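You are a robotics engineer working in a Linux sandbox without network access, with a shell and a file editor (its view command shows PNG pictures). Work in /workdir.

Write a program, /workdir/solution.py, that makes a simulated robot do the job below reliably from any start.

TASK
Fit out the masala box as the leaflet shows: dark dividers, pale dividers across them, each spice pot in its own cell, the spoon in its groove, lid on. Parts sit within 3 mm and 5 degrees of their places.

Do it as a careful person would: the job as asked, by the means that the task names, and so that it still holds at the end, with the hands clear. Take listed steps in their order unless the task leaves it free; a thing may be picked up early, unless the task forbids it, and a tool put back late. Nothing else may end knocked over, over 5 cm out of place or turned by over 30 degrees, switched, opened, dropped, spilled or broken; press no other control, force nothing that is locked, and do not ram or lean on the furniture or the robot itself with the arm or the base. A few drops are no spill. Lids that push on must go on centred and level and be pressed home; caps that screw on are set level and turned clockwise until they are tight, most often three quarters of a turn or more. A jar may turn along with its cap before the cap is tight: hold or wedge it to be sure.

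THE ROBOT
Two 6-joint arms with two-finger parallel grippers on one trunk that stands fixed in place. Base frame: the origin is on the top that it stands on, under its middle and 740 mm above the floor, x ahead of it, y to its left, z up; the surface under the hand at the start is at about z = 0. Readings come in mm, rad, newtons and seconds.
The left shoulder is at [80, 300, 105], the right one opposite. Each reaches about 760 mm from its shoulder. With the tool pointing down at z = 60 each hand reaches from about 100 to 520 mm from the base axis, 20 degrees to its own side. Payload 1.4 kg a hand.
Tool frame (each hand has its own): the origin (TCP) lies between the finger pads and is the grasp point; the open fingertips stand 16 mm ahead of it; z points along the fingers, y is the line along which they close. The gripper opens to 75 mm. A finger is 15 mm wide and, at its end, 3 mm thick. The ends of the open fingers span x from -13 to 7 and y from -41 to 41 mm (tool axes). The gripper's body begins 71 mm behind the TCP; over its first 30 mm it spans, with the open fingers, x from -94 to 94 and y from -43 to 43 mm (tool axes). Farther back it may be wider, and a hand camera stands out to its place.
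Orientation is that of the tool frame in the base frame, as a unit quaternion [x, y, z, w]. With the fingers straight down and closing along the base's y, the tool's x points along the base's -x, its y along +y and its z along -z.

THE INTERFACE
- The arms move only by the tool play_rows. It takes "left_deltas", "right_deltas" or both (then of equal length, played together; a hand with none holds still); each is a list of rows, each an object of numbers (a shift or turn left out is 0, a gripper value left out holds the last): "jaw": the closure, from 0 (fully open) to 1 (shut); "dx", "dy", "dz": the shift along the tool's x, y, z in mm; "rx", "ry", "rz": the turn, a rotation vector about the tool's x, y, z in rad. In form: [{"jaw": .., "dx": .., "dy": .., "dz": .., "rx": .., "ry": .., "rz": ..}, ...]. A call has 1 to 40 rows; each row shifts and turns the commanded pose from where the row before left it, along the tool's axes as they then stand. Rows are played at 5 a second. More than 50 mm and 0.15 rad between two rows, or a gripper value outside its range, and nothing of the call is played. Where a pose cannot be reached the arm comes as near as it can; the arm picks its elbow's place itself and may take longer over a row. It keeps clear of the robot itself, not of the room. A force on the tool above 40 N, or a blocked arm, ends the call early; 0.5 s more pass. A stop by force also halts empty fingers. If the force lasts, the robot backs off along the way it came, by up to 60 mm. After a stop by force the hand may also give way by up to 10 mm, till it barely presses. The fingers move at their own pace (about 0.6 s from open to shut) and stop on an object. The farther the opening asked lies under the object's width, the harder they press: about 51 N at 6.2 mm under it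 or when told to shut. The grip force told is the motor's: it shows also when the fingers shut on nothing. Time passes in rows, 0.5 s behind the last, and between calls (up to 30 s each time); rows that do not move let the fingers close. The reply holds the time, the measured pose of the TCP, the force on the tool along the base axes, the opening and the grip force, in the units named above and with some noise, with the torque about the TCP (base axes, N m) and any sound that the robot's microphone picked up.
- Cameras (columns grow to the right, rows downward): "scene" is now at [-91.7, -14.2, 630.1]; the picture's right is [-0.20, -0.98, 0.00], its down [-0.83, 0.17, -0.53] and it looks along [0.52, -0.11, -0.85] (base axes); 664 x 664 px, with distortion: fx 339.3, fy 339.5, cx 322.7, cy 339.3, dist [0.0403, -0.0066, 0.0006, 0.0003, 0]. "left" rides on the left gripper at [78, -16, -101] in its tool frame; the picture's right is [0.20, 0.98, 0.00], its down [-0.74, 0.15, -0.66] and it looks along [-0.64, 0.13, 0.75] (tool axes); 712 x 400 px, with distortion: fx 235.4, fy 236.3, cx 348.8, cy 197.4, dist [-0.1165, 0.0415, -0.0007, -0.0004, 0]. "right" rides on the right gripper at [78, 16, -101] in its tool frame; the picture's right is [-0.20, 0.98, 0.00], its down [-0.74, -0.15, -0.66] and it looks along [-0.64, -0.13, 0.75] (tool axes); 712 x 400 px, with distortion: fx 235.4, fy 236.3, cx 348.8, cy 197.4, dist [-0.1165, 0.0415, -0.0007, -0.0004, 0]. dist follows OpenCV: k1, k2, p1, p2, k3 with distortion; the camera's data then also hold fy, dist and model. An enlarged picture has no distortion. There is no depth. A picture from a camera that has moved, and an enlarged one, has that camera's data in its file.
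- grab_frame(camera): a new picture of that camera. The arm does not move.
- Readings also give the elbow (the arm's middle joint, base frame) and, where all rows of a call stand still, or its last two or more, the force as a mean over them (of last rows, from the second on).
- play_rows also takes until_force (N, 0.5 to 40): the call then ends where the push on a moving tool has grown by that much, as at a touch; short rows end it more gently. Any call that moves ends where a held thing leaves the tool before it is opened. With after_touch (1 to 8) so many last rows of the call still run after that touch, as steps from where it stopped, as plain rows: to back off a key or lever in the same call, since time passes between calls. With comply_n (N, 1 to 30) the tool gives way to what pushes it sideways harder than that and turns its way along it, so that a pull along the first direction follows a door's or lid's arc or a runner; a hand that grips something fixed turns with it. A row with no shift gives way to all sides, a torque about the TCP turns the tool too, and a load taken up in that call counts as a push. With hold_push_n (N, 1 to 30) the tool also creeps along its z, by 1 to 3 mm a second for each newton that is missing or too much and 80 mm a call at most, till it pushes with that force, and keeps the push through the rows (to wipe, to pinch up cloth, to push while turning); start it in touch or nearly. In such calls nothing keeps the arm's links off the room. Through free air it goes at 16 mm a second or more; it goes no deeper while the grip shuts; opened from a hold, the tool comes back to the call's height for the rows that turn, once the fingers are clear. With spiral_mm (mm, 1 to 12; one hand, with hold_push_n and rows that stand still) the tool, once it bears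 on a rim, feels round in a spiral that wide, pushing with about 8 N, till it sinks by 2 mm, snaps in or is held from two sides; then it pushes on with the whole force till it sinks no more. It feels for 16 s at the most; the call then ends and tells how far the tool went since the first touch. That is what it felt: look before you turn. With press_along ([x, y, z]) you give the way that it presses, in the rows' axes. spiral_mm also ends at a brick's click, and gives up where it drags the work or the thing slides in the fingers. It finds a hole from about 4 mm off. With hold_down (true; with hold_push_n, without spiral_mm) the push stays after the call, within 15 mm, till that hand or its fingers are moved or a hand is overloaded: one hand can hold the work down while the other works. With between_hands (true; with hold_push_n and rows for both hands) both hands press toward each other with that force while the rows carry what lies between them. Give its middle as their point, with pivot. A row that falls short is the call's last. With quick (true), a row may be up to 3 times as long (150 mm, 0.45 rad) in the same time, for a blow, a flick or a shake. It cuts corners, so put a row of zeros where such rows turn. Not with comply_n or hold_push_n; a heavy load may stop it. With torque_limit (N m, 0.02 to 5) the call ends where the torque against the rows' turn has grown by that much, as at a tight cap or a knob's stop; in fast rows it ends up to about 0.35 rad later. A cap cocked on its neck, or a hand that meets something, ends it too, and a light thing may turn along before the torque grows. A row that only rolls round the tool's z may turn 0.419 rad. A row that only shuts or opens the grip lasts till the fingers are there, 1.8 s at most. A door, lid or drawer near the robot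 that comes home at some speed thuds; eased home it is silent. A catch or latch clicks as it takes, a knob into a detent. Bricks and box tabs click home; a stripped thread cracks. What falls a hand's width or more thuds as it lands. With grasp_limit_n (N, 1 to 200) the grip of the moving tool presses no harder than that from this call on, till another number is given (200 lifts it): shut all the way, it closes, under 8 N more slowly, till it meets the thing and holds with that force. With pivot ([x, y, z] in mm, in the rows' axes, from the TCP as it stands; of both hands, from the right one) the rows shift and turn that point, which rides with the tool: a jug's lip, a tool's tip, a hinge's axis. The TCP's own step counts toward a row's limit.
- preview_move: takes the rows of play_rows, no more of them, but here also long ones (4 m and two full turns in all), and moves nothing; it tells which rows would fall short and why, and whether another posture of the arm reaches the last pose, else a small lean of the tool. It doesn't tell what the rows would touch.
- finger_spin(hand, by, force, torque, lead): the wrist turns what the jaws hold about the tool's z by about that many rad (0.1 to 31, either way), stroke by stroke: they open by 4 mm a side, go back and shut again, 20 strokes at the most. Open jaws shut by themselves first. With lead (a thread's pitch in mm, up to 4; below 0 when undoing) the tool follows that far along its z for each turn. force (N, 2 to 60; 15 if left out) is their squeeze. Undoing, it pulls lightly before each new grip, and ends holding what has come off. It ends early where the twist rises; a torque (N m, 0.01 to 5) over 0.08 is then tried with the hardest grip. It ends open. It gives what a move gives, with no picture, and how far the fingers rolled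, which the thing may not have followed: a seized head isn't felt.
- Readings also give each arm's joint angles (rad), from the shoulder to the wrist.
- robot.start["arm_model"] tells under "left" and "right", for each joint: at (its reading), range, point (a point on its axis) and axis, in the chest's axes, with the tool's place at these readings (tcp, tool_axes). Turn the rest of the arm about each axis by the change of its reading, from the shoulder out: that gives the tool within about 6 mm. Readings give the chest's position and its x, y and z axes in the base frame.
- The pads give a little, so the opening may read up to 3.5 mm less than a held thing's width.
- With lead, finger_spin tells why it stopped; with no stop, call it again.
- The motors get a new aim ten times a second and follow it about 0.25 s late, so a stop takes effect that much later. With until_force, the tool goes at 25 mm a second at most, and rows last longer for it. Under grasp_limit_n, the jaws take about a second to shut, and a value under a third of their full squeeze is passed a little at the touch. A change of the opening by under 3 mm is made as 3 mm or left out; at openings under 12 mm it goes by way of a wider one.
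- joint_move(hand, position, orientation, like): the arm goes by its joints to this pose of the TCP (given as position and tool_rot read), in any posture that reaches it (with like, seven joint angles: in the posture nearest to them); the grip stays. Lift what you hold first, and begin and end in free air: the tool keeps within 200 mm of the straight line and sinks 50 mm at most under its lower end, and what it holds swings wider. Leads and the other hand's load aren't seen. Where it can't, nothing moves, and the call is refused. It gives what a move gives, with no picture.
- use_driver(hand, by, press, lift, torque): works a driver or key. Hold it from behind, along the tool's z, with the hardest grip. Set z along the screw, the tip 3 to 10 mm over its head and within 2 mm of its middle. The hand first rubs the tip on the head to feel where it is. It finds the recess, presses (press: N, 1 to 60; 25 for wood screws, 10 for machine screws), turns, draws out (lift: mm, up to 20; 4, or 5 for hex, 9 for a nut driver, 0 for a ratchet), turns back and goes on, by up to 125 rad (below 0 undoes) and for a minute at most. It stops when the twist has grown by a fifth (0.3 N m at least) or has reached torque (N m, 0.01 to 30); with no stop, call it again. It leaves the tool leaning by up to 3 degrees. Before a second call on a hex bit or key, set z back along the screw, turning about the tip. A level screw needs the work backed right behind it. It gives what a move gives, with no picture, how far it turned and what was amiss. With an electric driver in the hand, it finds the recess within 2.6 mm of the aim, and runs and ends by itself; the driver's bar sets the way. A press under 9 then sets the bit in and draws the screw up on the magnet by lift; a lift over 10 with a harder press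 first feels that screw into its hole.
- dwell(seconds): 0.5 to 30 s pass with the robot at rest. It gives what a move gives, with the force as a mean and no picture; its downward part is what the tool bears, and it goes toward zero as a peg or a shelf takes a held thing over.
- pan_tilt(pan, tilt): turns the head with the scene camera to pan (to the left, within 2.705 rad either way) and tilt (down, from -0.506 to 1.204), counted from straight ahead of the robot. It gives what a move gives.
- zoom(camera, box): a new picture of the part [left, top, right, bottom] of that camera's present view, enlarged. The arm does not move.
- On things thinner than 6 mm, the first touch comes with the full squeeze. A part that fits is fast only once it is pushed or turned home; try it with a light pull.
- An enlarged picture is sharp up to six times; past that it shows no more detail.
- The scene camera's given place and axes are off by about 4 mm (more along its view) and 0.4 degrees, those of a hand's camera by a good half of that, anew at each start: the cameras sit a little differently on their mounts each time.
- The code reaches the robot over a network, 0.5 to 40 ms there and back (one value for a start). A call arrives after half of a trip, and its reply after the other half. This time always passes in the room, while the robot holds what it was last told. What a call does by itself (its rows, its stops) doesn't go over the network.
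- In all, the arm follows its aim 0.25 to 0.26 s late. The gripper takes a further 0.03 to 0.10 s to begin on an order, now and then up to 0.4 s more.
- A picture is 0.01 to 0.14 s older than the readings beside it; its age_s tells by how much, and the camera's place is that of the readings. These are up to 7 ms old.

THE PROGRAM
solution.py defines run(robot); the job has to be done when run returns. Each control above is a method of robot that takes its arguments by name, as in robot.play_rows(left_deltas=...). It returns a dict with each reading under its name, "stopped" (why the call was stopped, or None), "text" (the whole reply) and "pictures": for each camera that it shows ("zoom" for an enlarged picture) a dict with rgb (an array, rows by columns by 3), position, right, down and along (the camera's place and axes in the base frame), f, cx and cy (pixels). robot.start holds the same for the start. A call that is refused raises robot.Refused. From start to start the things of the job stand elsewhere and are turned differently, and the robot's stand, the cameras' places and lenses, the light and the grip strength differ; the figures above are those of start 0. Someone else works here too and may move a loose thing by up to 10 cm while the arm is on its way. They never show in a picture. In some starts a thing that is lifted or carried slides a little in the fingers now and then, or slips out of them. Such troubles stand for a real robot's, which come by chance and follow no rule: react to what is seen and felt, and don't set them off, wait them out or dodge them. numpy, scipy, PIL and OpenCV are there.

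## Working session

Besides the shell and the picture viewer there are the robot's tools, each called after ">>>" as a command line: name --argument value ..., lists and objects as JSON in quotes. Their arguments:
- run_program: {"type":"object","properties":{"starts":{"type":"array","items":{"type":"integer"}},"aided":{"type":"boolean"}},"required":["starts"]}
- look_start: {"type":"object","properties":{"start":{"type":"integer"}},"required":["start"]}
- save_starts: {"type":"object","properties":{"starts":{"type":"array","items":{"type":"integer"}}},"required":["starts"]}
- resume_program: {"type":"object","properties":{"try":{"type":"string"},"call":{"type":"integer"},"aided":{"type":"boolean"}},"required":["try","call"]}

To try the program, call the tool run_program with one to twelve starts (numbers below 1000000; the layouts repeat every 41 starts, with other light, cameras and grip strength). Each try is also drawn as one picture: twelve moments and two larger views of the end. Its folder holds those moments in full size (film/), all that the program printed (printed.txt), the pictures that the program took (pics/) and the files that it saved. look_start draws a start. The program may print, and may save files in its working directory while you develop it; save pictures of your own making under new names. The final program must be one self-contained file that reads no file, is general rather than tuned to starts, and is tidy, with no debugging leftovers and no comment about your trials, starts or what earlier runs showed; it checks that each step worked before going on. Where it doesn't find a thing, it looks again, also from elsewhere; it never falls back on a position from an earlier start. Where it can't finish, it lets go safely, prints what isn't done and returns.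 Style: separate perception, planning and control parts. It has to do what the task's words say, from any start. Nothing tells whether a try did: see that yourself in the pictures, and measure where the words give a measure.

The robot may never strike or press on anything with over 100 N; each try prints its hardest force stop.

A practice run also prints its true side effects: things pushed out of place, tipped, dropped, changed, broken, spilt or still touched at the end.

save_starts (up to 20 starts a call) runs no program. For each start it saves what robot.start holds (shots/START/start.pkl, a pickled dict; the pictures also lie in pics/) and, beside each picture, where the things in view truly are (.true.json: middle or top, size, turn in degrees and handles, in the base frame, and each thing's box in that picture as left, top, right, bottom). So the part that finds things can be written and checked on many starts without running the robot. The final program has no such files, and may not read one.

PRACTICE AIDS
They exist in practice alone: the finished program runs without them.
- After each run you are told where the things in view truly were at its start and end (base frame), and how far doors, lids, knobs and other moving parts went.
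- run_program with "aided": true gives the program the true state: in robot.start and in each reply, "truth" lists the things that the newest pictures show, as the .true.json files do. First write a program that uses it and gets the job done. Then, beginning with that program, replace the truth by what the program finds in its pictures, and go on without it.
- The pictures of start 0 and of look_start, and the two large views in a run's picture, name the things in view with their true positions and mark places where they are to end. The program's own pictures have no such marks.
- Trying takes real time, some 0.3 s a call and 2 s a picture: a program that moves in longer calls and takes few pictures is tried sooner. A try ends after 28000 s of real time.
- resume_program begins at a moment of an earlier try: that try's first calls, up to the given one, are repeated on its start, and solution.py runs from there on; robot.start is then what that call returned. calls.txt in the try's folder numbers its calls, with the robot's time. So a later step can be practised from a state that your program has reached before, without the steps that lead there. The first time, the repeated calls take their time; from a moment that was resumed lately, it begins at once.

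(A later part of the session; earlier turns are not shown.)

```bash
cd /workdir/dev/s; cat 50_eyes.py 70_control.py
```

```text
# ======================================================================================
# Perception: the cameras at work
# ======================================================================================

class FingerOutline:
    """The open fingers' silhouette as their own camera sees it, in the tool's frame."""

    CORNERS = np.array([(-39.0, 0.8, -29.4), (-3.15, -1.4, 10.2), (7.0, -0.65, 12.6), (8.8, 1.5, 12.7),
                        (8.9, 6.3, -14.6), (9.15, 17.3, -41.5)])

    def __init__(self, opening):
        points, tangents = [], []
        for a, b, count in zip(self.CORNERS, self.CORNERS[1:], (32, 6, 2, 20, 24)):
            for side in (np.array([1, 1, 1]), np.array([1, -1, 1])):
                points.append((a + np.linspace(0.12, 0.88, count)[:, None] * (b - a) + (0, opening / 2, 0)) * side)
                tangents.append(np.tile((b - a) * side, (count, 1)))
        self.points, self.tangents = np.vstack(points), np.vstack(tangents)

    def outline(self, eye):
        return self.points, self.tangents

    def hides(self, eye, points, skin):
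        return np.zeros(len(points), bool)


def alone(shape):
    return [(shape, np.eye(4))]


def cover_ball(view, centre, radius):
    way = centre - view.camera[:3, 3]
    across = np.cross(way, (0.01, 0.02, 1))
    across /= np.linalg.norm(across)
    view.cover(centre + circle(radius, 0, 12)[:, :2] @ (across, np.cross(way, across) / np.linalg.norm(way)), 1)


class Eyes:
    """Takes pictures and keeps the world's things, and the arms' models, in step with them.

    Where a method takes an arm, None stands for the scene camera.
    """

    # The least score at which each kind of thing counts as seen.
    ENOUGH = {"leaflet": 0.7, "box": 0.6, "lid": 0.58, "rack": 0.55, "rest": 0.5, "pot": 0.55,
              "spoon": 0.45, "dark": 0.5, "pale": 0.5}
    # Turns of a thing that its pattern on the map leaves open.
    LOOKALIKES = {"box": (0, 90, 180, 270), "rest": (0, 180)}

    def __init__(self, robot, arms, world):
        self.robot, self.arms, self.world = robot, arms, world
        picture = robot.start["pictures"]["scene"]
        self.scene_lens, self.scene_given = Lens(picture), camera_pose(picture)
        self.scene_error, self.levelled = np.eye(4), False
        self.head = self.home = tuple(robot.start["head pan, tilt"])
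        self.table_chroma = None
        self.table_chroma, self.brightness = table_colour(self._view(None, picture))
        self.first_view = self._view(None, picture)
        world.widen_table(TopView(self.first_view, 0, self.brightness).table_points())

    # ---- pictures ----

    def _camera(self, arm):
        return self.scene_given @ self.scene_error if arm is None else arm.pose @ arm.mount

    def _view(self, arm, picture):
        if arm is None:
            self.scene_given = camera_pose(picture)
        view = View(picture, self._camera(arm), self.table_chroma)
        for other in self.arms.values():
            tool, fingers = other.pose, finger_points(other.opening)
            for side in (-1, 1):
                view.cover(apply(tool, fingers[fingers[:, 1] * side > 0]), view.lens.f[0] / 120)
            if other is arm:
                view.cover(apply(tool, grid((-94, -40, 20), (-50, 0, 50), (-56, -100))))
                continue
            body = body_balls(other.hand)
            balls = [*np.c_[apply(tool, body[:, :3]), body[:, 3]], *arm_balls(other.hand, other.q),
                     *((*BASES[other.hand][:2], z, 48) for z in (40, 100))]
            for *centre, radius in balls:
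                cover_ball(view, np.array(centre), radius)
        return view

    def turn_head(self, pan=0.0):
        """Turns the head to this angle from where it first looked."""
        head = (self.home[0] + pan, self.home[1])
        if head != self.head:
            self.robot.pan_tilt(pan=head[0], tilt=head[1])
            self.head = head

    def picture(self, arm=None):
        name = "scene" if arm is None else arm.hand
        return self._view(arm, self.robot.grab_frame(camera=name)["pictures"][name])

    def close_up(self, arm, points, most=6.0):
        """An enlarged picture of the region round these points."""
        name, lens = ("scene", self.scene_lens) if arm is None else (arm.hand, arm.lens)
        pixels = np.clip(lens.pixels(apply(inv(self._camera(arm)), points)), 0, lens.size - 1)
        low, high = pixels.min(0), pixels.max(0)
        size = lens.size * np.clip(((high - low + 8) / lens.size).max(), 1 / most, 0.99)
        corner = np.clip((low + high - size) / 2, 0, lens.size - 1 - size)
        box = [int(value) for value in (*corner, *(corner + size))]
        return self._view(arm, self.robot.zoom(camera=name, box=box)["pictures"]["zoom"])

    def look(self, arm, thing):
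        """A picture of a thing from the hand, enlarged if the thing is small."""
        if thing.kind in ("pot", "rest", "spoon"):
            return self.close_up(arm, self._extent(thing, thing.pose, 20))
        return self.picture(arm)

    def _extent(self, thing, at, margin):
        corners = np.vstack([apply(T, shape.corners) for shape, T in self.world.group(thing)])
        return apply(at, grid(*zip(corners.min(0) - (margin, margin, 0), corners.max(0) + (margin, margin, 0))))

    def _doubt(self, arm, at):
        """How unsure a camera's pose is, as a covariance of a pose at which it looks."""
        if arm is None:
            camera = self._camera(None)
            cov = spread(0.5, 0.05) if self.levelled and self.head == self.home else spread((3, 3, 5), 0.3)
        else:
            camera, cov = arm.pose, arm.model.doubt(arm.q)
        carry = adjoint(inv(at) @ camera)
        return carry @ cov @ carry.T

    def _slack(self, arm):
        """How far from its true place a thing may be that this camera has found."""
        return 1.5 if arm is None and self.head == self.home else 4.0

    def _seen(self, fit, thing, least=60, ease=0.0):
        return fit.score >= self.ENOUGH[thing.kind] - ease and fit.count >= least

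    # ---- calibration ----

    def calibrate_mount(self, arm):
        """Finds how the camera sits on the hand from where the open fingers show."""
        fingers = FingerOutline(arm.opening)
        carry = adjoint(arm.mount)
        cov = carry @ spread((2, 2, 3.5), 0.25) @ carry.T
        views = [self.picture(arm), self.close_up(arm, apply(arm.pose, fingers.points))]
        for view in views:
            view.covered[:] = 0
        fit = Fit(views, alone(fingers), arm.pose, cov, starts=300)
        if fit.score > 0.6:
            arm.mount = inv(fit.pose) @ arm.pose @ arm.mount
        return fit.score > 0.6

    def calibrate_arm(self, arm):
        """Teaches the arm's model from one view of everything that stands on the table."""
        box = self.world.box.pose
        parts = [(shape, inv(box) @ T) for shape, T in self.world.around(self.world.leaflet)]
        fit = Fit([self.picture(arm)], parts, box, self._doubt(arm, box) + spread(0.5, 0.1),
                  alone_at(self.world.leaflet), starts=400)
        return fit.score > 0.5 and fit.count > 300 and arm.model.learn(arm.q, box, fit.pose, fit.noise + spread(0.7, 0.15))

    def _level(self, fit):
        """Corrects the scene camera so that the box, as it was just seen, stands flat on the table."""
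        camera = self._camera(None)
        H, cov = adjoint(inv(fit.pose) @ camera)[2:5], spread((3, 3, 5), 0.3)
        gain = cov @ H.T @ np.linalg.inv(H @ cov @ H.T + (fit.noise + spread(0.3, 0.05))[2:5, 2:5])
        self.scene_error = self.scene_error @ twist(gain @ -change(grounded(fit.pose), fit.pose)[2:5])
        self.levelled = True
        fit.pose = self._camera(None) @ inv(camera) @ fit.pose

    # ---- searching ----

    def survey(self, arm=None, view=None):
        """Looks in one view for all that stands on the table and is not known."""
        view = view or self.picture(arm)
        brightness = self._table_brightness(view)
        if arm is None:
            self.world.widen_table(TopView(view, 0, brightness).table_points())
        for thing in (self.world.box, self.world.leaflet, self.world.lid, self.world.rack, self.world.rest):
            if not thing.known:
                self._search(arm, view, thing, brightness)
                view.camera = self._camera(arm)
        if not all(pot.known for pot in self.world.pots.values()):
            self._search_pots(arm, view, brightness)

    def _table_brightness(self, view):
        bare = (view.foreign < 0.05) & (view.covered == 0)
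        return np.median(view.logs[bare, 1]) if bare.sum() > 2000 else self.brightness

    def _unexplained(self, top):
        """Where on a map there is room for something that is not known yet."""
        points = top.points.reshape(-1, 3)
        free = self.world.inside_table(points) > 0
        for shape, T in self.world.around():
            local = apply(inv(T), points[free])
            outside = np.maximum(shape.bounds[0] - local, local - shape.bounds[1])[:, :2].max(1)
            free[free] = outside > (-20 if shape is LEAFLET else 5)
        return free.reshape(top.open.shape)

    def _search(self, arm, view, thing, brightness):
        height, pattern = pattern_of(thing, self.world)
        top = TopView(view, height, brightness)
        upright = pose(ry(LEAFLET_LEAN if thing.kind == "leaflet" else 0))
        for place in top.places(pattern, self._unexplained(top)):
            near = view if thing.kind == "leaflet" else self.close_up(arm, self._extent(thing, place, 25))
            guesses = [place @ flat(0, 0, turn * DEG) @ upright for turn in self.LOOKALIKES.get(thing.kind, (0,))]
            fits = [Fit([near], self.world.group(thing), guess, spread((7, 7, 1), (0.2, 0.2, 3.5)) + self._doubt(arm, guess),
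                        self.world.around(thing)) for guess in guesses]
            fit = max(fits, key=lambda fit: fit.score)
            if self._seen(fit, thing, 150):
                if thing.kind == "box" and arm is None and self.head == self.home and not self.levelled:
                    self._level(fit)
                thing.put(None, grounded(fit.pose @ inv(upright)) @ upright, self._slack(arm))
                return

    def _search_pots(self, arm, view, brightness):
        missing = [colour for colour, pot in self.world.pots.items() if not pot.known]
        top = TopView(view, POT_HEIGHT, brightness)
        top.open &= ~hidden_by(self.world.around(), view.camera[:3, 3], top.points.reshape(-1, 3)).reshape(top.open.shape)
        found = []
        for place in top.discs(self._unexplained(top), len(missing) + 5):
            if len(found) == len(missing):
                break
            if any(apart(place, other) < 45 for other, _ in found):
                continue
            near = self.close_up(arm, apply(place, grid((-50, 50), (-50, 50), (0, POT_HEIGHT))), 5)
            cov = spread((4, 4, 1), (0.2, 0.2, 0.01)) + self._doubt(arm, place)
            fit = Fit([near], alone(POT), place, cov, self.world.around())
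            colour = top_colour(near, fit.pose, brightness)
            if fit.score >= self.ENOUGH["pot"] and fit.count > 80 and colour is not None:
                found.append((grounded(fit.pose), colour))
        gaps = np.array([[colour_gap(colour, name) for name in missing] for _, colour in found]).reshape(-1, len(missing))
        for i, j in zip(*linear_sum_assignment(gaps)):
            if gaps[i, j] < 0.4:
                self.world.pots[missing[j]].put(None, found[i][0], self._slack(arm))

    # ---- measuring from the hand ----

    def locate(self, arm, view, thing, slack=0.0):
        """The pose at which the hand's camera sees a thing that stands on the table, or None.

        It is off by what the arm's model is off, so the hand reaches it all the better.
        """
        known, size = thing.pose, np.linalg.norm(thing.shape.bounds[1, :2])
        parts, others = self.world.group(thing), self.world.around(thing)
        if thing.kind == "rack":  # its dividers lean this way or that
            parts, others = parts[:1], others + [(shape, known @ T) for shape, T in parts[1:]]
        tries = []
        for doubt in (thing.doubt + slack, thing.doubt + slack + 4):
            own = spread((doubt, doubt, 0.4), (0.1, 0.1, 0.01 if thing.kind == "pot" else doubt / size / DEG))
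            tries.append((Fit([view], parts, known, own + self._doubt(arm, known), others, int(80 + 40 * doubt)), own))
            if tries[0][0].score > max(self.ENOUGH[thing.kind], thing.score - 0.04):
                break
        fit, own = tries[-1] if tries[-1][0].score > tries[0][0].score + 0.02 else tries[0]
        if not self._seen(fit, thing, ease=0.14):
            return None
        in_tool = inv(arm.pose) @ fit.pose
        arm.model.learn(arm.q, known, fit.pose, fit.noise + own + spread(0.5, (0.1, 0.1, 5 if thing.kind == "pot" else 0.1)))
        view.camera = self._camera(arm)
        thing.put(None, grounded(arm.pose @ in_tool))
        thing.score = fit.score
        return arm.pose @ in_tool

    def _either(self, view, thing, guess, narrow, wide):
        """The pose of a single part, within the wide covariance only if that fits clearly better; or None."""
        fit, wider = (Fit([view], alone(thing.shape), guess, cov, self.world.around(thing), starts)
                      for cov, starts in ((narrow, 60), (narrow + wide, 250)))
        if wider.score > fit.score + 0.05:
            log(f'   SLID {v6(inv(fit.pose) @ wider.pose)}')
            fit = wider
        return fit.pose if self._seen(fit, thing, 30) else None

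    def in_box(self, view, thing, guess):
        """The pose of a part that should lie in the box at this guess, or None."""
        spin = 0.01 if thing.kind == "pot" else 1.0
        roll = 1.5 if thing.kind in SLOTS else 0.3
        return self._either(view, thing, guess, spread((1.5, 1.5, 0.3), (roll, 0.3, spin)), spread((2, 2, 5), (4, 4, 2 * spin)))

    def in_hand(self, view, arm, thing):
        """Finds how a thing sits between the fingers, also if it has slid there. Returns whether it shows."""
        carry = adjoint(inv(thing.place) @ shift(z=9))
        spin = spread(0, (0, 0, 1.0 if thing.kind == "lid" else 0.0))
        seen = self._either(view, thing, thing.pose, carry @ spread((1.2, 0.4, 1.2), (0.7, 1.0, 0.5)) @ carry.T + spin,
                            carry @ spread((5, 0.01, 5), (1, 7, 0.01)) @ carry.T + 16 * spin)
        if seen is not None:
            thing.put(arm, inv(arm.pose) @ seen)
        return seen is not None


def alone_at(thing):
    return [(thing.shape, thing.pose)] if thing.known else []


# ======================================================================================
# Control
# ======================================================================================

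def straight(start, end, step=30.0, turn=0.12):
    """Poses along a straight line, the last of them at its end."""
    way = change(start, end)
    count = int(max(np.linalg.norm(way[:3]) / step, np.linalg.norm(way[3:]) / turn)) + 1
    return [between(start, end, (i + 1) / count) for i in range(count)]


def offset_like(T, actual, wanted):
    """T, shifted and turned about its own origin as it takes to get from actual to wanted."""
    return pose(wanted[:3, :3] @ actual[:3, :3].T @ T[:3, :3], T[:3, 3] + wanted[:3, 3] - actual[:3, 3])


class Hands:
    """Moves the arms. Tool poses are true ones, as far as the arms' models know them."""

    def __init__(self, robot, arms, planner):
        self.robot, self.arms, self.planner = robot, arms, planner

    def _take(self, reply):
        for arm in self.arms.values():
            arm.read(reply)
        return reply

    def play(self, arm, aims, jaw=None, **options):
        """Leads the commanded pose through these aims. Returns why that was stopped, or None."""
        for first in range(0, len(aims), 40):
            rows = []
            for aim in aims[first:first + 40]:
                rows.append(dict(zip(("dx", "dy", "dz", "rx", "ry", "rz"), change(arm.aim, aim).tolist())))
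                arm.aim = aim
            if jaw is not None:
                rows[0]["jaw"] = float(jaw)
            self.reply = self._take(self.robot.play_rows(**{f"{arm.hand}_deltas": rows}, **options))
            if self.reply["stopped"] or "hold_push_n" in options:
                arm.aim, arm.aim_sure = arm.reading, False
                return self.reply["stopped"]
        return None

    def _anchor(self, arm):
        """Makes the commanded pose a known one again; the hand must be in free air."""
        if not arm.aim_sure:
            aim = arm.reading
            try:
                self._take(self.robot.joint_move(hand=arm.hand, position=aim[:3, 3].tolist(),
                                                 orientation=Rotation.from_matrix(aim[:3, :3]).as_quat().tolist()))
                arm.aim, arm.aim_sure = aim, True
            except self.robot.Refused:
                arm.aim = aim

    def travel(self, arm, end, opening=None):
        """Takes the arm along a clear way to these joint angles."""
        for other in self.arms.values():
            if other is not arm and not other.parked and end is not arm.park:
                self.travel(other, other.park)
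        self._anchor(arm)
        aims = [arm.aim]
        for q in self.planner.route(arm, end):
            aims += straight(aims[-1], tool_at(arm.hand, q), 45, 0.14)
        stopped = self.play(arm, aims[1:], None if opening is None else 1 - opening / FULL_OPENING)
        if stopped:
            raise Trouble(stopped)

    def travel_to(self, arm, tool, opening=None):
        end = arm.model.joints(tool)
        if joint_room(end) < 0:
            raise Trouble(f"the {arm.hand} arm cannot get there")
        self.travel(arm, end, opening)

    def aim_for(self, arm, tool):
        """The command that brings the tool to this pose, if it trails its command as it does now."""
        return offset_like(arm.aim, arm.reading, arm.reading_at(tool))

    def go(self, arm, tool, step=20.0, **options):
        """Moves in a straight line. Returns why that was stopped, or None."""
        aims = straight(arm.aim, self.aim_for(arm, tool), step)
        return self.play(arm, aims + aims[-1:], **options)

    def settle(self, arm, tool, level=1.0, height=2.0, turn=0.5, tries=4):
        """Corrects until the readings put the tool this near to the pose, in mm and degrees."""
        for _ in range(tries):
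            off = arm.pose[:3, 3] - tool[:3, 3]
            if np.hypot(*off[:2]) < level and abs(off[2]) < height and np.linalg.norm(change(arm.pose, tool)[3:]) < turn * DEG:
                return
            stopped = self.go(arm, tool)
            if stopped:
                raise Trouble(stopped)

    def wiggle(self, arm, aim, place, radius, turn):
        """Circles what the hand holds at this place in it, twisting it to and fro, and comes back."""
        middle = aim @ place
        path = [flat(radius * np.cos(a), radius * np.sin(a), turn * np.sin(0.6 * a)) for a in np.arange(1, 13) * np.pi / 3]
        self.play(arm, [middle @ step @ inv(place) for step in path] + [aim])

    def jaws(self, arm, opening):
        self.play(arm, [arm.aim], 1 - opening / FULL_OPENING)
```

```bash
cd /workdir/dev/s; cat 60_planning.py
```

```text
# ======================================================================================
# Planning
# ======================================================================================

@dataclass
class Handling:
    """How one kind of part is taken and set down."""

    width: float        # between the fingers
    top: float          # the height of what the fingers hold
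    depth: float        # how far below that the fingertips go
    approach: float     # the opening on the way down to it
    release: float      # the opening that lets it go
    hover: float        # how far over its place it clears everything
    entry: float        # how far over its place it begins to go in
    play: float         # how well it is lined up before that
    seated: float       # how far over its place it may be let go
    grips: tuple        # the hand's headings on it, in degrees
    turns: tuple        # the turns that leave it looking the same
    off_centre: float = 0.0     # how far towards the camera it is held, so that its end is in view

    def grip(self, heading, tilt):
        """The tool's pose in the part's frame."""
        R = pointing(heading, tilt)
        lowest = (np.array([(8, 0, FINGERTIP), (-5, 0, FINGERTIP)]) @ R[2]).min()
        middle = -rz(heading)[:, 0] * self.off_centre * (1 - 0.62 * max(0, tilt)) - R @ (0, 0, 9)
        return pose(R, (*middle[:2], self.top - self.depth - lowest))


ALL_ROUND, BOTH_WAYS = tuple(range(0, 360, 15)), (0, 180)
DIVIDER_HANDLING = Handling(4, DIVIDER_HEIGHT, 17, 22, 15, 38, 28, 1.1, 4.0, BOTH_WAYS, BOTH_WAYS, 12)
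HANDLING = {"dark": DIVIDER_HANDLING, "pale": DIVIDER_HANDLING,
            "pot": Handling(50, POT_HEIGHT, 14, 75, 58, 50, 28, 1.6, 4.0, ALL_ROUND, ALL_ROUND),
            "spoon": Handling(9, 6, 7, 32, 15, 36, 14, 1.6, 5.0, BOTH_WAYS, (0,)),
            "lid": Handling(20, 56, 17, 50, 45, 36, 10, 1.2, 3.5, ALL_ROUND, BOTH_WAYS)}
PICK_HOVER = 48.0
TILTS = np.array([0, 8, 16, 23, 30, 36, 42, 47, 52, -10, -20, -30]) * DEG

HULLS = {"box": Shape([(-98, 98, -114, 114, 0, RIM)], step=50),
         "lid": Shape([(-98, 98, -114, 114, 0, 33)], drums=[(0, 0, 10, 33, 56)], step=50),
         "rack": Shape([(-88, 88, -50, 50, 0, 32)], step=50),
         "rest": Shape([(-56, 56, -15, 15, 0, 19)], step=50),
         "leaflet": Shape([(0, 70, -210, 210, 0, 300)], step=50), "pot": POT}
MAST = Shape([(-150, -70, -45, 45, 0, 700)], drums=[(-60, 0, 60, 0, 60)], step=200)
ARM_FOOT = Shape([(-36, 36, -100, 100, 0, 20)], drums=[(5, 0, 55, 0, 150)], step=200)
BEYOND_TABLE = 75.0


def raised(T, height):
    return shift(z=height) @ T


def load_points(thing):
    """Points on a carried thing, in its own frame."""
    if thing.kind == "pot":
        return np.vstack([circle(POT_RADIUS, z, 10) for z in (0, 21, POT_HEIGHT)])
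    low, high = HULLS.get(thing.kind, thing.shape).bounds
    steps = [np.linspace(low[i], high[i], 2 + int((high[i] - low[i]) / 25)) for i in (0, 1)]
    return grid(*steps, (0, min(high[2], 33)))


def centred(thing, place):
    """A thing's place in the tool's frame once the fingers have closed on it and squared it."""
    axis = place[:3, 2] if thing.kind in ("pot", "lid") else None
    if axis is None:
        across = place[:3, 1] * np.sign(place[1, 1])
        turn = rot(np.cross(across, (0, 1, 0)))
    else:
        turn = rot(np.cross(axis, axis * (1, 0, 1)))
    held = apply(place, (0, 0, HANDLING[thing.kind].top - 8))
    return pose(turn, held * (1, 0, 1)) @ shift(*-held) @ place


def misfit(thing, at, place):
    """How far a thing's farthest point lies beside its place, and how high its highest foot stands over it."""
    off = inv(place) @ at
    if thing.kind == "pot":
        return np.hypot(*off[:2, 3]), off[2, 3] + POT_RADIUS * np.sin(lean_of(off))
    feet = grid(*thing.shape.bounds.T[:2], [0])
    moved = apply(off, feet) - feet
    return np.abs(moved[:, :2]).max(), moved[:, 2].max()


def in_place(thing, base, target):
    if thing.base is not base or not thing.known:
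        return False
    off = min((inv(target @ flat(0, 0, turn * DEG)) @ thing.place for turn in HANDLING[thing.kind].turns),
              key=lambda off: abs(yaw_of(off)))
    turned = thing.kind != "pot" and abs(yaw_of(off)) > 3.5 * DEG
    return np.hypot(*off[:2, 3]) < 2.4 and abs(off[2, 3]) < 2.4 and lean_of(off) < 4 * DEG and not turned


class Transfer:
    """One arm's way to take a thing and to set it down at target, a pose in the frame of base."""

    def __init__(self, cost, arm, grip, base, target):
        self.cost, self.arm, self.grip, self.base, self.target = cost, arm, grip, base, target

    @property
    def goal(self):
        return self.target if self.base is None else self.base.pose @ self.target


class Planner:
    def __init__(self, world, arms):
        self.world, self.arms = world, arms

    # ---- room ----

    def _obstacles(self):
        """The things that stand in the way, each with a shape that covers it."""
        for thing in self.world.things:
            if thing.known and not isinstance(thing.base, Arm):
                if thing.kind in HULLS or thing.base is None:
                    yield thing, HULLS.get(thing.kind, thing.shape)

    def clearance(self, arm, stances, opening, load=None, touching=()):
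        """The least gap to anything for each stance, a tool pose with its joints.

        The fingers may be in among the things given as touching. The other arm is taken to be parked.
        """
        fingers, body = finger_points(opening), body_balls(arm.hand)
        carried = np.zeros((0, 3)) if load is None else apply(load.place, load_points(load))
        hand = np.vstack([fingers, carried, body[:, :3]])
        links_at = np.array([arm_balls(arm.hand, q) for _, q in stances])
        points = np.concatenate([[apply(T, hand) for T, _ in stances], links_at[..., :3]], 1)
        radii = np.r_[np.zeros(len(fingers) + len(carried)), body[:, 3], links_at[0, :, 3]]
        index = np.arange(len(radii))
        is_finger, is_link = index < len(fingers), index >= len(hand)
        flattened = points.reshape(-1, 3)

        def gaps_to(shape, T):
            return shape.distance(apply(inv(T), flattened)).reshape(points.shape[:2]) - radii

        gaps = np.where(is_finger & bool(touching), np.inf, points[..., 2] - radii)
        gaps = np.minimum(gaps, self.world.inside_table(flattened).reshape(gaps.shape) + BEYOND_TABLE - radii)
        gaps = np.minimum(gaps, gaps_to(MAST, np.eye(4)))
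        for thing, hull in self._obstacles():
            gaps = np.minimum(gaps, np.where(is_finger & (thing in touching), np.inf, gaps_to(hull, thing.pose)))
        for other in self.arms.values():
            gaps = np.minimum(gaps, np.where(is_link & (other is arm), np.inf, gaps_to(ARM_FOOT, shift(*BASES[other.hand]))))
            if other is arm:
                balls, counted = links_at[:, None, :2], ~is_link
            else:
                body = body_balls(other.hand)
                body[:, :3] = apply(tool_at(other.hand, other.park), body[:, :3])
                balls, counted = np.vstack([arm_balls(other.hand, other.park), body])[None, None], True
            between_balls = np.linalg.norm(points[:, :, None] - balls[..., :3], axis=-1) - balls[..., 3]
            gaps = np.minimum(gaps, np.where(counted, between_balls.min(2) - radii, np.inf))
        return gaps.min(1)

    def strain(self, arm, tools, hover, opening, touching):
        """What speaks against working at each of these tool poses and over it; infinite where it cannot be done."""
        costs, stances = np.full(len(tools), np.inf), {}
        for i, T in enumerate(tools):
            if joint_room(joints_for(arm.hand, T)) > -0.1:
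                pair = [(at, arm.model.joints(at)) for at in (T, raised(T, hover))]
                if min(joint_room(q) for _, q in pair) > 0.03:
                    stances[i] = pair
        if stances:
            gaps = self.clearance(arm, sum(stances.values(), []), opening, touching=touching).reshape(-1, 2).min(1)
            for (i, pair), gap in zip(stances.items(), gaps):
                room, q = min(joint_room(q) for _, q in pair), pair[0][1]
                if gap > 2.5:
                    costs[i] = (25 * max(0, 0.18 - room) + 6 * max(0, 0.8 - q[2]) + 0.5 * max(0, 14 - gap)
                                + 0.4 * abs(q[5]) + abs(q[4]))
        return costs

    # ---- which arm, which grip ----

    def _heading_costs(self, arm, thing, at, tilt, headings, hover, opening, touching):
        how = HANDLING[thing.kind]
        costs = self.strain(arm, [at @ how.grip(h * DEG, tilt) for h in headings], hover, opening, touching)
        return dict(zip(headings, costs))

    def transfers(self, thing, start, base, target, arms=None):
        """The best way for each arm that can take the thing from start to target, the best first."""
        how, best = HANDLING[thing.kind], {}
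        goal = target if base is None else base.pose @ target
        for arm, tilt in itertools.product(arms or self.arms.values(), TILTS):
            slant = 0.1 * abs(tilt) / DEG + (0.1 * max(0, abs(tilt) / DEG - 25)) ** 2 + (tilt < 0)
            if arm in best and best[arm].cost < slant:
                continue
            picks = self._heading_costs(arm, thing, start, tilt, how.grips, PICK_HOVER, how.approach, (thing, thing.base))
            if min(picks.values()) == np.inf:
                continue
            places = self._heading_costs(arm, thing, goal, tilt, how.grips, how.hover + 10, how.release, (thing, base))
            cost, heading, turn = min((slant + picks[h] + places[(h + turn) % 360], h, turn)
                                      for h in how.grips for turn in how.turns)
            if cost < (best[arm].cost if arm in best else np.inf):
                best[arm] = Transfer(cost, arm, how.grip(heading * DEG, tilt), base, target @ flat(0, 0, turn * DEG))
        return sorted(best.values(), key=lambda transfer: transfer.cost)

    def pairing(self, things, targets):
        """Gives each of some things that are alike the target that suits it."""
        def cost(thing, target):
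            options = self.transfers(thing, thing.pose, self.world.box, target)
            return options[0].cost if options else 1e3
        return min((list(zip(things, order)) for order in itertools.permutations(targets)),
                   key=lambda pairs: sum(cost(*pair) for pair in pairs))

    def free_spots(self, thing):
        """Places on the table with room for this thing, those in reach of both arms first."""
        spots = grid(np.arange(130, 520, 35), np.arange(-560, 561, 35), [10])
        gaps = np.min([hull.distance(apply(inv(other.pose), spots)) for other, hull in self._obstacles() if other is not thing]
                      + [ARM_FOOT.distance(spots - base) - 50 for base in BASES.values()]
                      + [self.world.inside_table(spots) - 30], 0) - np.linalg.norm(thing.shape.bounds[1, :2])
        spots, gaps = spots[gaps > 5], gaps[gaps > 5]
        order = np.argsort(np.hypot(spots[:, 0] - 230, 1.3 * spots[:, 1]) - 4 * np.minimum(gaps, 35))
        return [flat(x, y) for x, y, _ in spots[order]]

    def next_transfer(self, thing, base, target):
        """The transfer to make now: straight to the target, or first to a spot from where that is easier."""
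        options = self.transfers(thing, thing.pose, base, target)
        if thing.kind == "pot" and (not options or options[0].cost > 13):
            for spot in self.free_spots(thing)[:6]:
                onward = self.transfers(thing, spot, base, target)
                first = onward and self.transfers(thing, thing.pose, None, spot)
                if first:
                    first[0].cost = max(first[0].cost, onward[0].cost) + 5
                    options.append(first[0])
        if not options:
            raise Trouble(f"no arm can bring the {thing.name} to its place")
        return min(options, key=lambda transfer: transfer.cost)

    # ---- ways ----

    def _way(self, arm, end, load, rise, pull):
        """Stances from here to the joints given, lifted by rise and drawn in by pull on the way."""
        here, there = arm.pose, arm.model.true(end)
        count = int(max(np.abs(end - arm.q).max() / 0.1, (np.linalg.norm(there[:3, 3] - here[:3, 3]) + 2 * rise) / 25)) + 2
        lowest, stances = min(here[2, 3], there[2, 3]), []
        for part in np.linspace(0, 1, count + 1)[1:-1]:
            hump = min(1.0, 5 * min(part, 1 - part))
            along = part * part * (3 - 2 * part)
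            q = arm.q + (end - arm.q) * along
            T = arm.model.true(q)
            if load is not None:
                up = (T @ load.place)[:3, 2]
                T[:3, :3] = rot(np.cross(up, (0, 0, 1)) * min(1.0, 2 * hump)) @ T[:3, :3]
            T[:3, 3] -= rz(q[0])[:, 0] * pull * hump
            T[2, 3] = max(T[2, 3], lowest + (max(here[2, 3], there[2, 3], lowest + rise) - lowest) * hump * (rise > 0))
            bent = arm.model.joints(T)
            q = np.clip(q if bent is None or np.abs(bent - q).max() > 1.2 else bent, JOINT_LOW + 0.02, JOINT_HIGH - 0.02)
            stances.append((arm.model.true(q), q))
        return [(here, arm.q), *stances, (there, end)]

    def route(self, arm, end):
        """Joint angles along a clear way to these."""
        load = self.world.load(arm)
        best, most = None, -np.inf
        for rise, pull in ((0, 0), (25, 0), (55, 0), (25, 70), (100, 0), (70, 130), (70, -90), (170, 50), (170, -120)):
            stances = self._way(arm, end, load, rise, pull)
            gaps = self.clearance(arm, stances, max(arm.opening, 60 * (load is None)), load)
            from_start, to_end = ([np.linalg.norm(T[:3, 3] - stances[i][0][:3, 3]) for T, _ in stances] for i in (0, -1))
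            wanted = np.minimum(18, np.minimum(gaps[0] + 0.15 * np.array(from_start), gaps[-1] + 0.15 * np.array(to_end)) - 3)
            spare = (gaps - wanted).min()
            if spare > most:
                best, most = stances, spare
            if spare >= 0:
                break
        if most < -12:
            raise Trouble(f"the {arm.hand} arm has no clear way")
        return [q for _, q in best[1:]]

    def aside(self, arm):
        """The stance in which a loaded arm keeps its load upright and is least in the way."""
        load, options = self.world.load(arm), []
        for swing, far in itertools.product(np.arange(-60, 61, 20) * DEG, (260, 340, 420)):
            R = rz(swing - arm.q[0]) @ arm.pose[:3, :3]
            T = pose(R, BASES[arm.hand] + rz(swing)[:, 0] * far + (0, 0, 150))
            q = arm.model.joints(T)
            if joint_room(q) > 0.03 and self.clearance(arm, [(T, q)], arm.opening, load)[0] > 25:
                options.append((abs(T[1, 3]) - 0.5 * T[0, 3], q))
        return max(options, key=lambda option: option[0])[1] if options else arm.q

    def viewpoints(self, arm, point):
        """Clear stances from which the hand's camera overlooks this point, with differing wrists."""
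        way = point[:2] - BASES[arm.hand][:2]
        azimuth, far = np.arctan2(way[1], way[0]), np.hypot(*way)
        for roll, height, back in ((0, 200, 110), (45, 150, 70), (-45, 150, 70), (0, 130, 60), (25, 230, 160)):
            for tilt in (12, 20, 30, 40):
                R = rz(azimuth) @ ry(-tilt * DEG) @ pointing(roll * DEG)
                ahead = rz(azimuth + 0.6 * roll * DEG)[:, 0] * (back + 2.5 * (tilt - 12))
                T = pose(R, BASES[arm.hand] + rz(azimuth)[:, 0] * np.clip(far, 330, 560) - ahead + (0, 0, height))
                q = arm.model.joints(T)
                if joint_room(q) > 0.05 and self.clearance(arm, [(T, q)], FULL_OPENING)[0] > 30:
                    yield q
                    break
```

```bash
cd /workdir/dev/s; cat 80_job.py; cat ../hook.py; cat ../mk.py ../build.sh; cat ../rp.py
```

```text
# ======================================================================================
# The job
# ======================================================================================

class Job:
    # Sideways offsets for one try after another at putting a thing in, in units of its play.
    NUDGES = ((0, 0), (0, 0), (0.9, 0), (-0.9, 0), (0, 0.9), (0, -0.9))

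    def __init__(self, robot):
        self.world = World()
        self.arms = {hand: Arm(hand, robot.start) for hand in HANDS}
        self.eyes = Eyes(robot, self.arms, self.world)
        self.planner = Planner(self.world, self.arms)
        self.hands = Hands(robot, self.arms, self.planner)

    # ---- getting to know the table ----

    def prepare(self):
        for arm in self.arms.values():
            self.eyes.calibrate_mount(arm)
        self.eyes.survey(view=self.eyes.first_view)
        self.find(self.world.things)

    def park(self):
        for arm in sorted(self.arms.values(), key=lambda arm: arm.pose[2, 3]):
            if self.world.load(arm):
                self.hands.travel(arm, self.planner.aside(arm))
            elif not arm.parked:
                self.hands.travel(arm, arm.park)

    def lookouts(self):
        """Brings one camera after another to look at the table; yields its arm, or None for the scene camera."""
        self.park()
        for pan in (0, 0.4, -0.4):
            self.eyes.turn_head(pan)
            yield None
        if not any(self.world.load(arm) for arm in self.arms.values()):
            for arm in self.arms.values():
                for swing, far in ((0, 560), (50, 520), (100, 330), (0, 330), (-50, 520), (-100, 330)):
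                    point = BASES[arm.hand] + rz(swing * DEG)[:, 0] * far
                    for q in itertools.islice(self.planner.viewpoints(arm, point), 1):
                        self.hands.travel(arm, q, FULL_OPENING)
                        yield arm

    def find(self, things):
        if all(thing.known for thing in things):
            return
        for camera in self.lookouts():
            self.eyes.survey(camera)
            if all(thing.known for thing in things):
                return
        raise Trouble("nowhere to be seen: " + ", ".join(thing.name for thing in things if not thing.known))

    def calibrate(self, arm):
        if not arm.calibrated:
            done = 0
            for q in self.planner.viewpoints(arm, self.world.box.pose[:3, 3]):
                self.hands.travel(arm, q)
                done += self.eyes.calibrate_arm(arm)
                if done == 3:
                    break
            arm.calibrated = True

    def sight(self, arm, stand, view=None, slack=0.0):
        """Where the hand's camera sees a thing that stands on the table."""
        seen = self.eyes.locate(arm, view or self.eyes.look(arm, stand), stand, slack)
        if seen is None:
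            stand.put(None, None)
            raise Trouble(f"the {stand.name} is not where it was")
        return seen

    # ---- taking ----

    def take(self, thing, transfer):
        arm, how = transfer.arm, HANDLING[thing.kind]
        stand, place = (thing, np.eye(4)) if thing.base is None else (thing.base, thing.place)
        self.hands.travel_to(arm, raised(thing.pose @ transfer.grip, PICK_HOVER), how.approach)
        at = self.sight(arm, stand) @ place
        self.hands.go(arm, raised(at @ transfer.grip, how.depth + 10))
        at = self.sight(arm, stand) @ place
        self.hands.settle(arm, raised(at @ transfer.grip, how.depth + 10), 1.5, 6, 1.5)
        self.hands.go(arm, at @ transfer.grip, 10)
        if arm.pose[2, 3] - (at @ transfer.grip)[2, 3] > 8:
            raise Trouble(f"the fingers do not get down to the {thing.name}")
        self.hands.settle(arm, at @ transfer.grip, 1.5, 1.8, 1.5, 3)
        self.hands.jaws(arm, 0)
        if abs(arm.opening - how.width + 1) > 3:
            raise Trouble(f"the fingers missed the {thing.name}")
        if thing.kind != "pot":
            at = self.sight(arm, stand, self.eyes.picture(arm), 1.0) @ place
        thing.put(arm, centred(thing, inv(arm.pose) @ at))
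        stand.doubt += 1
        self.hands.go(arm, raised(arm.pose, PICK_HOVER), 12)
        self.check_grip(arm)

    def check_grip(self, arm):
        thing = self.world.load(arm)
        if thing and arm.opening < 0.45 * HANDLING[thing.kind].width:
            thing.put(None, None)
            raise Trouble(f"the {thing.name} slipped out of the fingers")

    # ---- setting down ----

    def measure(self, thing, transfer, slack=0.0):
        """Finds how the thing sits in the hand; returns its place as the hand's camera sees that."""
        arm = transfer.arm
        self.check_grip(arm)
        view = self.eyes.picture(arm)
        self.eyes.in_hand(view, arm, thing)
        return self.sight(arm, transfer.base, view, slack) @ transfer.target

    def line_up(self, thing, transfer, offset, play, tries=3):
        """Holds the thing at about this offset from its place; returns that place as the hand sees it."""
        for attempt in range(tries + 1):
            goal = self.measure(thing, transfer)
            beside, over = misfit(thing, thing.pose, goal @ offset)
            level = lean_of(inv(goal) @ thing.pose) < (2 if thing.kind in ("pot", "spoon") else 0.9) * DEG
            log(f'   line {v6(inv(goal) @ thing.pose)} beside {beside:.1f}')
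            if attempt == tries or beside < play and level and -4 < over < 5:
                return goal
            spare = np.clip(over, -2, 3) if attempt else 0
            self.hands.go(transfer.arm, goal @ offset @ shift(z=spare) @ inv(thing.place))

    def sink(self, thing, transfer, goal, height, limit):
        """Lowers the thing to this height over the goal, wiggling it if it stays above the limit.

        Returns its place as the hand then sees it, or None if it did not come down.
        """
        arm = transfer.arm
        home = self.hands.aim_for(arm, goal @ shift(z=(inv(goal) @ thing.pose)[2, 3]) @ inv(thing.place))
        down = raised(home, height - (inv(goal) @ thing.pose)[2, 3])
        self.hands.play(arm, straight(home, down, 3.0) + [down])
        for wiggles in (1, 2, 0):
            goal = self.measure(thing, transfer, 1.0)
            over = misfit(thing, thing.pose, goal)[1]
            log(f'   sink to {height}: over {over:.1f} limit {limit} off {v6(inv(goal) @ thing.pose)} F {arm.force}')
            if over < limit or not wiggles:
                return goal if over < limit else None
            back = goal @ inv(grounded(inv(goal) @ thing.pose)) @ inv(goal)
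            turn = 0 if thing.kind == "pot" else 0.4 * DEG * wiggles
            self.hands.wiggle(arm, raised(back @ arm.aim, -1.5), thing.place, 0.8 + 0.5 * wiggles, turn)

    def centre(self, thing, transfer, goal):
        """Slides a thing that has room in its place to the middle of it."""
        for _ in range(3):
            off = grounded(inv(goal) @ thing.pose)
            log(f'   centre {v6(inv(goal) @ thing.pose)}')
            if np.hypot(*off[:2, 3]) < 1.3:
                return
            aim = raised(pose(None, -goal[:3, :3] @ off[:3, 3]) @ transfer.arm.aim, 0.7)
            self.hands.play(transfer.arm, [aim, aim])
            goal = self.measure(thing, transfer)

    def insert(self, thing, transfer):
        arm, how = transfer.arm, HANDLING[thing.kind]
        if how.hover > how.entry + 12:
            goal = self.line_up(thing, transfer, shift(z=how.hover + 8), 4, 2)
            self.hands.go(arm, goal @ shift(z=how.entry + 6) @ inv(thing.place), 8)
        for nudge in self.NUDGES:
            aside = shift(*np.multiply(nudge, how.play))
            goal = self.line_up(thing, transfer, aside @ shift(z=how.entry + 6), how.play)
            above = arm.aim
            goal = self.sink(thing, transfer, goal @ aside, how.entry - 7, how.entry - 2)
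            if goal is not None:
                goal = self.sink(thing, transfer, goal, -3, how.seated)
            if goal is not None:
                if thing.kind in ("pot", "spoon"):
                    self.centre(thing, transfer, goal)
                return
            self.hands.play(arm, straight(arm.aim, above, 6) + [above])
        raise Trouble(f"the {thing.name} does not go in")

    def set_down(self, thing, transfer):
        arm, how = transfer.arm, HANDLING[thing.kind]
        self.hands.travel_to(arm, raised(transfer.goal @ inv(thing.place), how.hover + 10))
        if transfer.base is None:
            self.hands.go(arm, raised(transfer.goal @ inv(thing.place), 12))
            self.hands.go(arm, raised(transfer.goal @ inv(thing.place), -3), 4)
        else:
            self.insert(thing, transfer)
        self.hands.jaws(arm, how.release)
        thing.put(transfer.base, transfer.target, 3.0)
        self.hands.go(arm, raised(arm.pose, PICK_HOVER), 12)
        if transfer.base is not None:
            self.inspect(arm, [thing])

    def inspect(self, arm, things):
        """Measures how these things lie in the box."""
        view = self.eyes.picture(arm)
        box = self.sight(arm, self.world.box, view, 1.0)
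        for thing in things:
            seen = self.eyes.in_box(view, thing, box @ thing.place)
            if seen is None:
                thing.put(None, None)
                raise Trouble(f"the {thing.name} does not show in its place")
            log(f'   inspect {thing.name} {v6(inv(box @ thing.place) @ seen)}')
            thing.put(self.world.box, inv(box) @ seen)

    def back_off(self):
        for arm in self.arms.values():
            load = self.world.load(arm)
            if load and arm.opening < 0.45 * HANDLING[load.kind].width:
                load.put(None, None)
            if arm.pose[2, 3] < 100:
                if not self.world.load(arm) and arm.opening < 12:
                    self.hands.jaws(arm, 22)
                self.hands.play(arm, straight(arm.aim, raised(arm.aim, 100 - arm.pose[2, 3]), 12))

    def bring(self, thing, target):
        box, transfer, troubles = self.world.box, None, 0
        while not in_place(thing, box, target):
            try:
                self.find([box, thing])
                if not isinstance(thing.base, Arm):
                    transfer = self.planner.next_transfer(thing, box, target)
                    self.calibrate(transfer.arm)
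                    self.take(thing, transfer)
                self.set_down(thing, transfer)
                troubles += 0.5
            except Trouble:
                troubles += 1
                self.back_off()
                if troubles > 2:
                    raise
            if troubles > 3:
                raise Trouble(f"the {thing.name} does not stay in its place")

    def steps(self):
        world = self.world
        for kind, slots in SLOTS.items():
            yield from self.planner.pairing([divider for divider in world.dividers if divider.kind == kind], slots)
        for colour, cell in CELLS.items():
            yield world.pots[colour], cell
        yield world.spoon, GROOVE
        yield world.lid, LID_ON


def run(robot):
    job = Job(robot)
    job.prepare()
    for thing, target in job.steps():
        checkpoint(job, thing.name)
        job.bring(thing, target)
    job.park()


# ---------------------------------- development harness ----------------------------------
import pickle, io, base64, time, traceback, sys, zlib
np.set_printoptions(precision=1, suppress=True, linewidth=200)
_LOG = []; _N = [0]; _JOB = [None]; _FITN = [0]; _SAVEFITS = [True]; _TRUTH = [None]
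def log(*a):
    s = ' '.join(str(x) for x in a); _LOG.append(s)
def say(*a):
    log(*a); print(*a)
def v6(T):
    return np.r_[T[:3, 3], rotvec(T[:3, :3]) / DEG]
def xyz(T): return np.r_[T[:3, 3], yaw_of(T) / DEG, lean_of(T) / DEG]
_REC = []; _FITS = []; _PICN = [2]
_LAST = {}
def _watch(tr):
    for t in tr:
        if 'divider' in t['name'] and 'rack' not in t['name']: continue
        o = _LAST.get(t['name']); _LAST[t['name']] = t
        held = _JOB[0] is not None and any(isinstance(x.base, Arm) and x.name.split()[0 if x.kind == 'pot' else -1] in t['name'].split() for x in _JOB[0].world.things)
        if o and not held and (np.linalg.norm(np.subtract(o['centre'], t['centre'])) > 9 or abs(o['tilt'] - t['tilt']) > 8): log(f"   TRUTH {t['name']} {o['centre']} -> {t['centre']} yaw {o['yaw']}->{t['yaw']} tilt {t['tilt']}")
class Proxy:
    def __init__(s, r): s._r = r; s.start = r.start; s.Refused = r.Refused
    def __getattr__(s, name):
        f = getattr(s._r, name)
        def call(**k):
            _N[0] += 1
            try: r = f(**k)
            except s._r.Refused as e:
                log(f'#{_N[0]} {name} REFUSED {e}'); raise
            if r.get('truth'): _watch(r['truth']); _TRUTH[0] = r['truth']
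            o = f"#{_N[0]} t={r.get('clock', 0):.1f} {name} "
            if name == 'play_rows':
                h = 'left' if 'left_deltas' in k else 'right'; rows = k[h + '_deltas']
                o += f"{h[0]} n={len(rows)} jaw={[round(x['jaw'],2) for x in rows if 'jaw' in x]} {dict((a,b) for a,b in k.items() if 'deltas' not in a) or ''} p={np.array(r[h+'_position'])} F={np.array(r[h+'_ft_force'])} op={r[h+'_opening']} g={r[h+'_grasp_force']}"
            elif name in ('zoom', 'grab_frame'): o += str(list(k.values()))
            if r.get('stopped'): o += ' STOPPED ' + str(r['stopped'])
            t = r.get('text', '')
            extra = [l for l in t.split('\n') if l and not any(l.startswith(p) for p in ('left_', 'right_', 'clock', 'chest', 'head pan', 'left joints allow', 'right joints allow'))]
            if name not in ('zoom', 'grab_frame') and extra: o += ' TXT ' + ' | '.join(extra)[:400]
            log(o)
            for p in r.get('pictures', {}).values(): _PICN[0] += 1; p['idx'] = _PICN[0]
            _REC.append((_N[0], name, k, {a: b for a, b in r.items() if a not in ('pictures', 'arm_model')}))
            return r
        return call
_fit_init = Fit.__init__
_NAMES = {id(v): k for k, v in list(globals().items()) if isinstance(v, Shape)}
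def _fit(s, views, parts, guess, cov, others=(), starts=120):
    _fit_init(s, views, parts, guess, cov, others, starts); _FITN[0] += 1
    nm = _NAMES.get(id(parts[0][0]), 'fing') + (f'+{len(parts)-1}' if len(parts) > 1 else '')
    log(f'   fit{_FITN[0]} {nm} sc={s.score:.2f} n={s.count} moved={v6(inv(guess) @ s.pose)} at={xyz(s.pose)}')
    if len(parts) == 1 and _JOB[0] is not None:
        t = [t for t in _JOB[0].world.things if t.shape is parts[0][0] and isinstance(t.base, Arm)]
        b = truth('wooden masala box')
        if t and b:
            c = apply(s.pose, (0, 0, parts[0][0].bounds[:, 2].mean())); key = t[0].name.split()[0] if t[0].kind != 'lid' else 'lid'
            tt = min(truth(key) or [None], key=lambda x: x and np.linalg.norm(np.subtract(x['centre'], c)))
            if tt: _LOG[-1] += f" err(rel box)={c - _JOB[0].world.box.pose[:3, 3] - (np.subtract(tt['centre'], b[0]['centre']) + (0, 0, 17))} tilt {tt['tilt']}"
    _FITS.append(dict(n=_FITN[0], call=_N[0], name=nm, views=[(v.idx, v.camera.copy(), cv2.imencode('.png', v.covered)[1].tobytes(), v.tc) for v in views],
        parts=[(_NAMES.get(id(a)), T) for a, T in parts], others=[(_NAMES.get(id(a)), T) for a, T in s.others], guess=guess, cov=cov, starts=starts, pose=s.pose, score=s.score, count=s.count, truth=_TRUTH[0]))
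_vinit = View.__init__
def _vi(s, picture, camera, tc=None): _vinit(s, picture, camera, tc); s.idx = picture.get('idx', 2); s.tc = tc
View.__init__ = _vi
Fit.__init__ = _fit
def _trace(cls, name):
    f = getattr(cls, name)
    def g(s, *a, **k):
        log(f'>> {name} ' + ' '.join(getattr(x, 'name', getattr(x, 'hand', '')) if not isinstance(x, Transfer) else f'[{x.arm.hand} tilt {np.degrees(np.arcsin(-x.grip[2,0])):.0f} cost {x.cost:.1f}]' for x in a))
        return f(s, *a, **k)
    setattr(cls, name, g)
for _n, _f in list(vars(Job).items()):
    if callable(_f) and not _n.startswith('_') and _n not in ('measure', 'steps', 'sight', 'check_grip', 'sink', 'find', 'line_up', 'lookouts', 'centre'): _trace(Job, _n)
_jinit = Job.__init__
def _ji(s, r): _JOB[0] = s; _jinit(s, r)
Job.__init__ = _ji
_tinit = Trouble.__init__
def _tr(s, *a): log('!! TROUBLE', *a); _tinit(s, *a)
Trouble.__init__ = _tr
_SH = {k: v for k, v in list(globals().items()) if isinstance(v, Shape)}
class _P(pickle.Pickler):
    def persistent_id(s, o):
        if isinstance(o, Proxy): return 'robot'
        if isinstance(o, Shape): return _NAMES.get(id(o))
        if isinstance(o, (View, Fit)): return 'none'
        if isinstance(o, type) and o.__module__ == Job.__module__: return 'cls:' + o.__name__
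class _U(pickle.Unpickler):
    def persistent_load(s, i):
        if i == 'robot': return s.robot
        if i == 'none': return None
        return globals()[i[4:]] if i.startswith('cls:') else _SH[i]
def checkpoint(job, tag=''):
    b = io.BytesIO(); _P(b).dump(job); open(f'state_{_N[0]}.bin', 'wb').write(b.getvalue()); log(f'== checkpoint call {_N[0]} {tag}')
def restore(robot, text, n):
    u = _U(io.BytesIO(zlib.decompress(base64.b64decode(text)))); u.robot = robot; _N[0] = n; _JOB[0] = u.load(); return _JOB[0]
def truth(name):
    return [t for t in (_TRUTH[0] or []) if name in t['name']]
_run = run
def run(robot):
    t0 = time.time(); r = Proxy(robot)
    try: globals().get('experiment', _run)(r)
    except BaseException: say(traceback.format_exc()[-900:])
    for t in _TRUTH[0] or []: log('END', t['name'], t['centre'], t['yaw'], t['tilt'])
    open('log.txt', 'w').write('\n'.join(_LOG) + '\n'); pickle.dump(_REC, open('rec.pkl', 'wb')); pickle.dump(_FITS, open('fits.pkl', 'wb'))
    pickle.dump({a: b for a, b in robot.start.items() if a != 'pictures'}, open('start.pkl', 'wb'))
    print(f'calls {_N[0]} real {time.time() - t0:.0f}s')
# usage: mk.py [experiment.py] [run_dir call]   -> writes /workdir/solution.py (development build)
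import sys,glob,base64,zlib
src=''.join(open(f).read() for f in sorted(glob.glob('/workdir/dev/s/*.py')))
open('/workdir/dev/sol.py','w').write(src)
out=src+open('/workdir/dev/hook.py').read()
if len(sys.argv)>1: out+='\n'+open(sys.argv[1]).read()
if len(sys.argv)>3:
    b=open(f'/workdir/runs/{sys.argv[2]}/state_{sys.argv[3]}.bin','rb').read()
    out+=f"\nSTATE={base64.b64encode(zlib.compress(b)).decode()!r},{sys.argv[3]}\n"
compile(out,'s','exec');open('/workdir/solution.py','w').write(out)
#!/bin/sh
cd /workdir/dev; cat s/*.py > sol.py
# offline helpers: pictures of a run, replay, refit
import pickle,glob,json,sys,os
sys.path.insert(0,'/workdir/dev')
import sol
from sol import *
np.set_printoptions(precision=1,suppress=True,linewidth=190)
def rdir(r): return r if os.path.isdir(r) else glob.glob(f'/workdir/runs/{r}')[0]
def picfiles(run): return sorted(glob.glob(rdir(run)+'/pics/*.png'),key=lambda f:(int(f.split('/')[-1].split('_')[0]),f))
def loadpic(f):
    p=json.load(open(f[:-3]+'json'));p['rgb']=cv2.imread(f)[:,:,::-1].copy();return p
class Replay:
    class Refused(Exception): pass
    def __init__(s,run,start=None):
        s.rec=pickle.load(open(rdir(run)+'/rec.pkl','rb'));s.files=picfiles(run);s.k=0;s.p=3
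        s.start=pickle.load(open(start or rdir(run)+'/start.pkl','rb'))
        s.start['pictures']={c:loadpic(f) for c,f in zip(('left','right','scene'),s.files)}
    def __getattr__(s,name):
        def call(**k):
            n,nm,kk,r=s.rec[s.k];s.k+=1
            assert nm==name,(n,nm,name)
            r=dict(r)
            if name in('zoom','grab_frame'):
                r['pictures']={'zoom' if name=='zoom' else k['camera']:loadpic(s.files[s.p])};s.p+=1
            return r
        return call
_F={}
def fits(run):
    if run not in _F: _F[run]={f['n']:f for f in pickle.load(open(rdir(run)+'/fits.pkl','rb'))}
    return _F[run]
def views_of(run,f):
    o=[]
    for idx,cam,cov,tc in f['views']:
        v=View(loadpic(picfiles(run)[idx]),cam,tc);v.covered=cv2.imdecode(np.frombuffer(cov,np.uint8),0);o.append(v)
    return o
def solids(L,sub={}): return [(sub.get(n) or getattr(sol,n),T) for n,T in L]
def refit(run,n,sub={},**k):
    f=fits(run)[n];a=dict(views=views_of(run,f),parts=solids(f['parts'],sub),guess=f['guess'],cov=f['cov'],others=solids(f['others'],sub),starts=f['starts']);a.update(k)
    return Fit(**a)
def stored(run,n):
    f=fits(run)[n];o=Fit.__new__(Fit);o.views=views_of(run,f);o.parts=solids(f['parts']);o.others=solids(f['others']);o.pose=f['pose'];o.random=np.random.default_rng(0);o.score=f['score'];return o
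def gam(im,g=0.6): return (255*(im/255.)**g).astype(np.uint8)
def draw(fit,k=0,sc=1,crop=None,label=''):
    v=fit.views[k];im=gam(np.clip(np.exp(v.logs)-8,0,255));im[v.covered>0]=im[v.covered>0]*0.7
    im=cv2.resize(im,None,fx=sc,fy=sc,interpolation=cv2.INTER_CUBIC);P=(fit._edges(v,2500)[1]+.5)*sc-.5
    for p in P: cv2.circle(im,tuple((p*16).astype(int)),8,(0,255,0),-1,cv2.LINE_AA,4)
    if crop and len(P):
        c=np.clip((P.min(0)+P.max(0))/2-np.array(crop)/2,0,np.maximum(np.array(im.shape[1::-1])-crop,0)).astype(int);im=im[c[1]:c[1]+crop[1],c[0]:c[0]+crop[0]].copy()
    cv2.putText(im,f'{label} {fit.score:.2f}',(5,18),0,0.55,(255,255,255),2)
    return im
def tile(ims,n,out='/workdir/dev/a.png',size=1):
    H=max(i.shape[0] for i in ims);W=max(i.shape[1] for i in ims);o=np.zeros((H*((len(ims)+n-1)//n),W*n,3),np.uint8)
    for k,i in enumerate(ims): o[k//n*H:k//n*H+i.shape[0],k%n*W:k%n*W+i.shape[1]]=i
    cv2.imwrite(out,cv2.resize(o,None,fx=size,fy=size,interpolation=cv2.INTER_AREA)[:,:,::-1])
def v6(T): return np.r_[T[:3,3],rotvec(T[:3,:3])/DEG]
def xyz(T): return np.r_[T[:3,3],yaw_of(T)/DEG,lean_of(T)/DEG]
if __name__=='__main__':   # rp.py run ncols size n n n  -> overlays in a.png
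    run=sys.argv[1];tile([draw(stored(run,int(n)),label=n+fits(run)[int(n)]['name']) for n in sys.argv[4:]],int(sys.argv[2]),size=float(sys.argv[3]))
```

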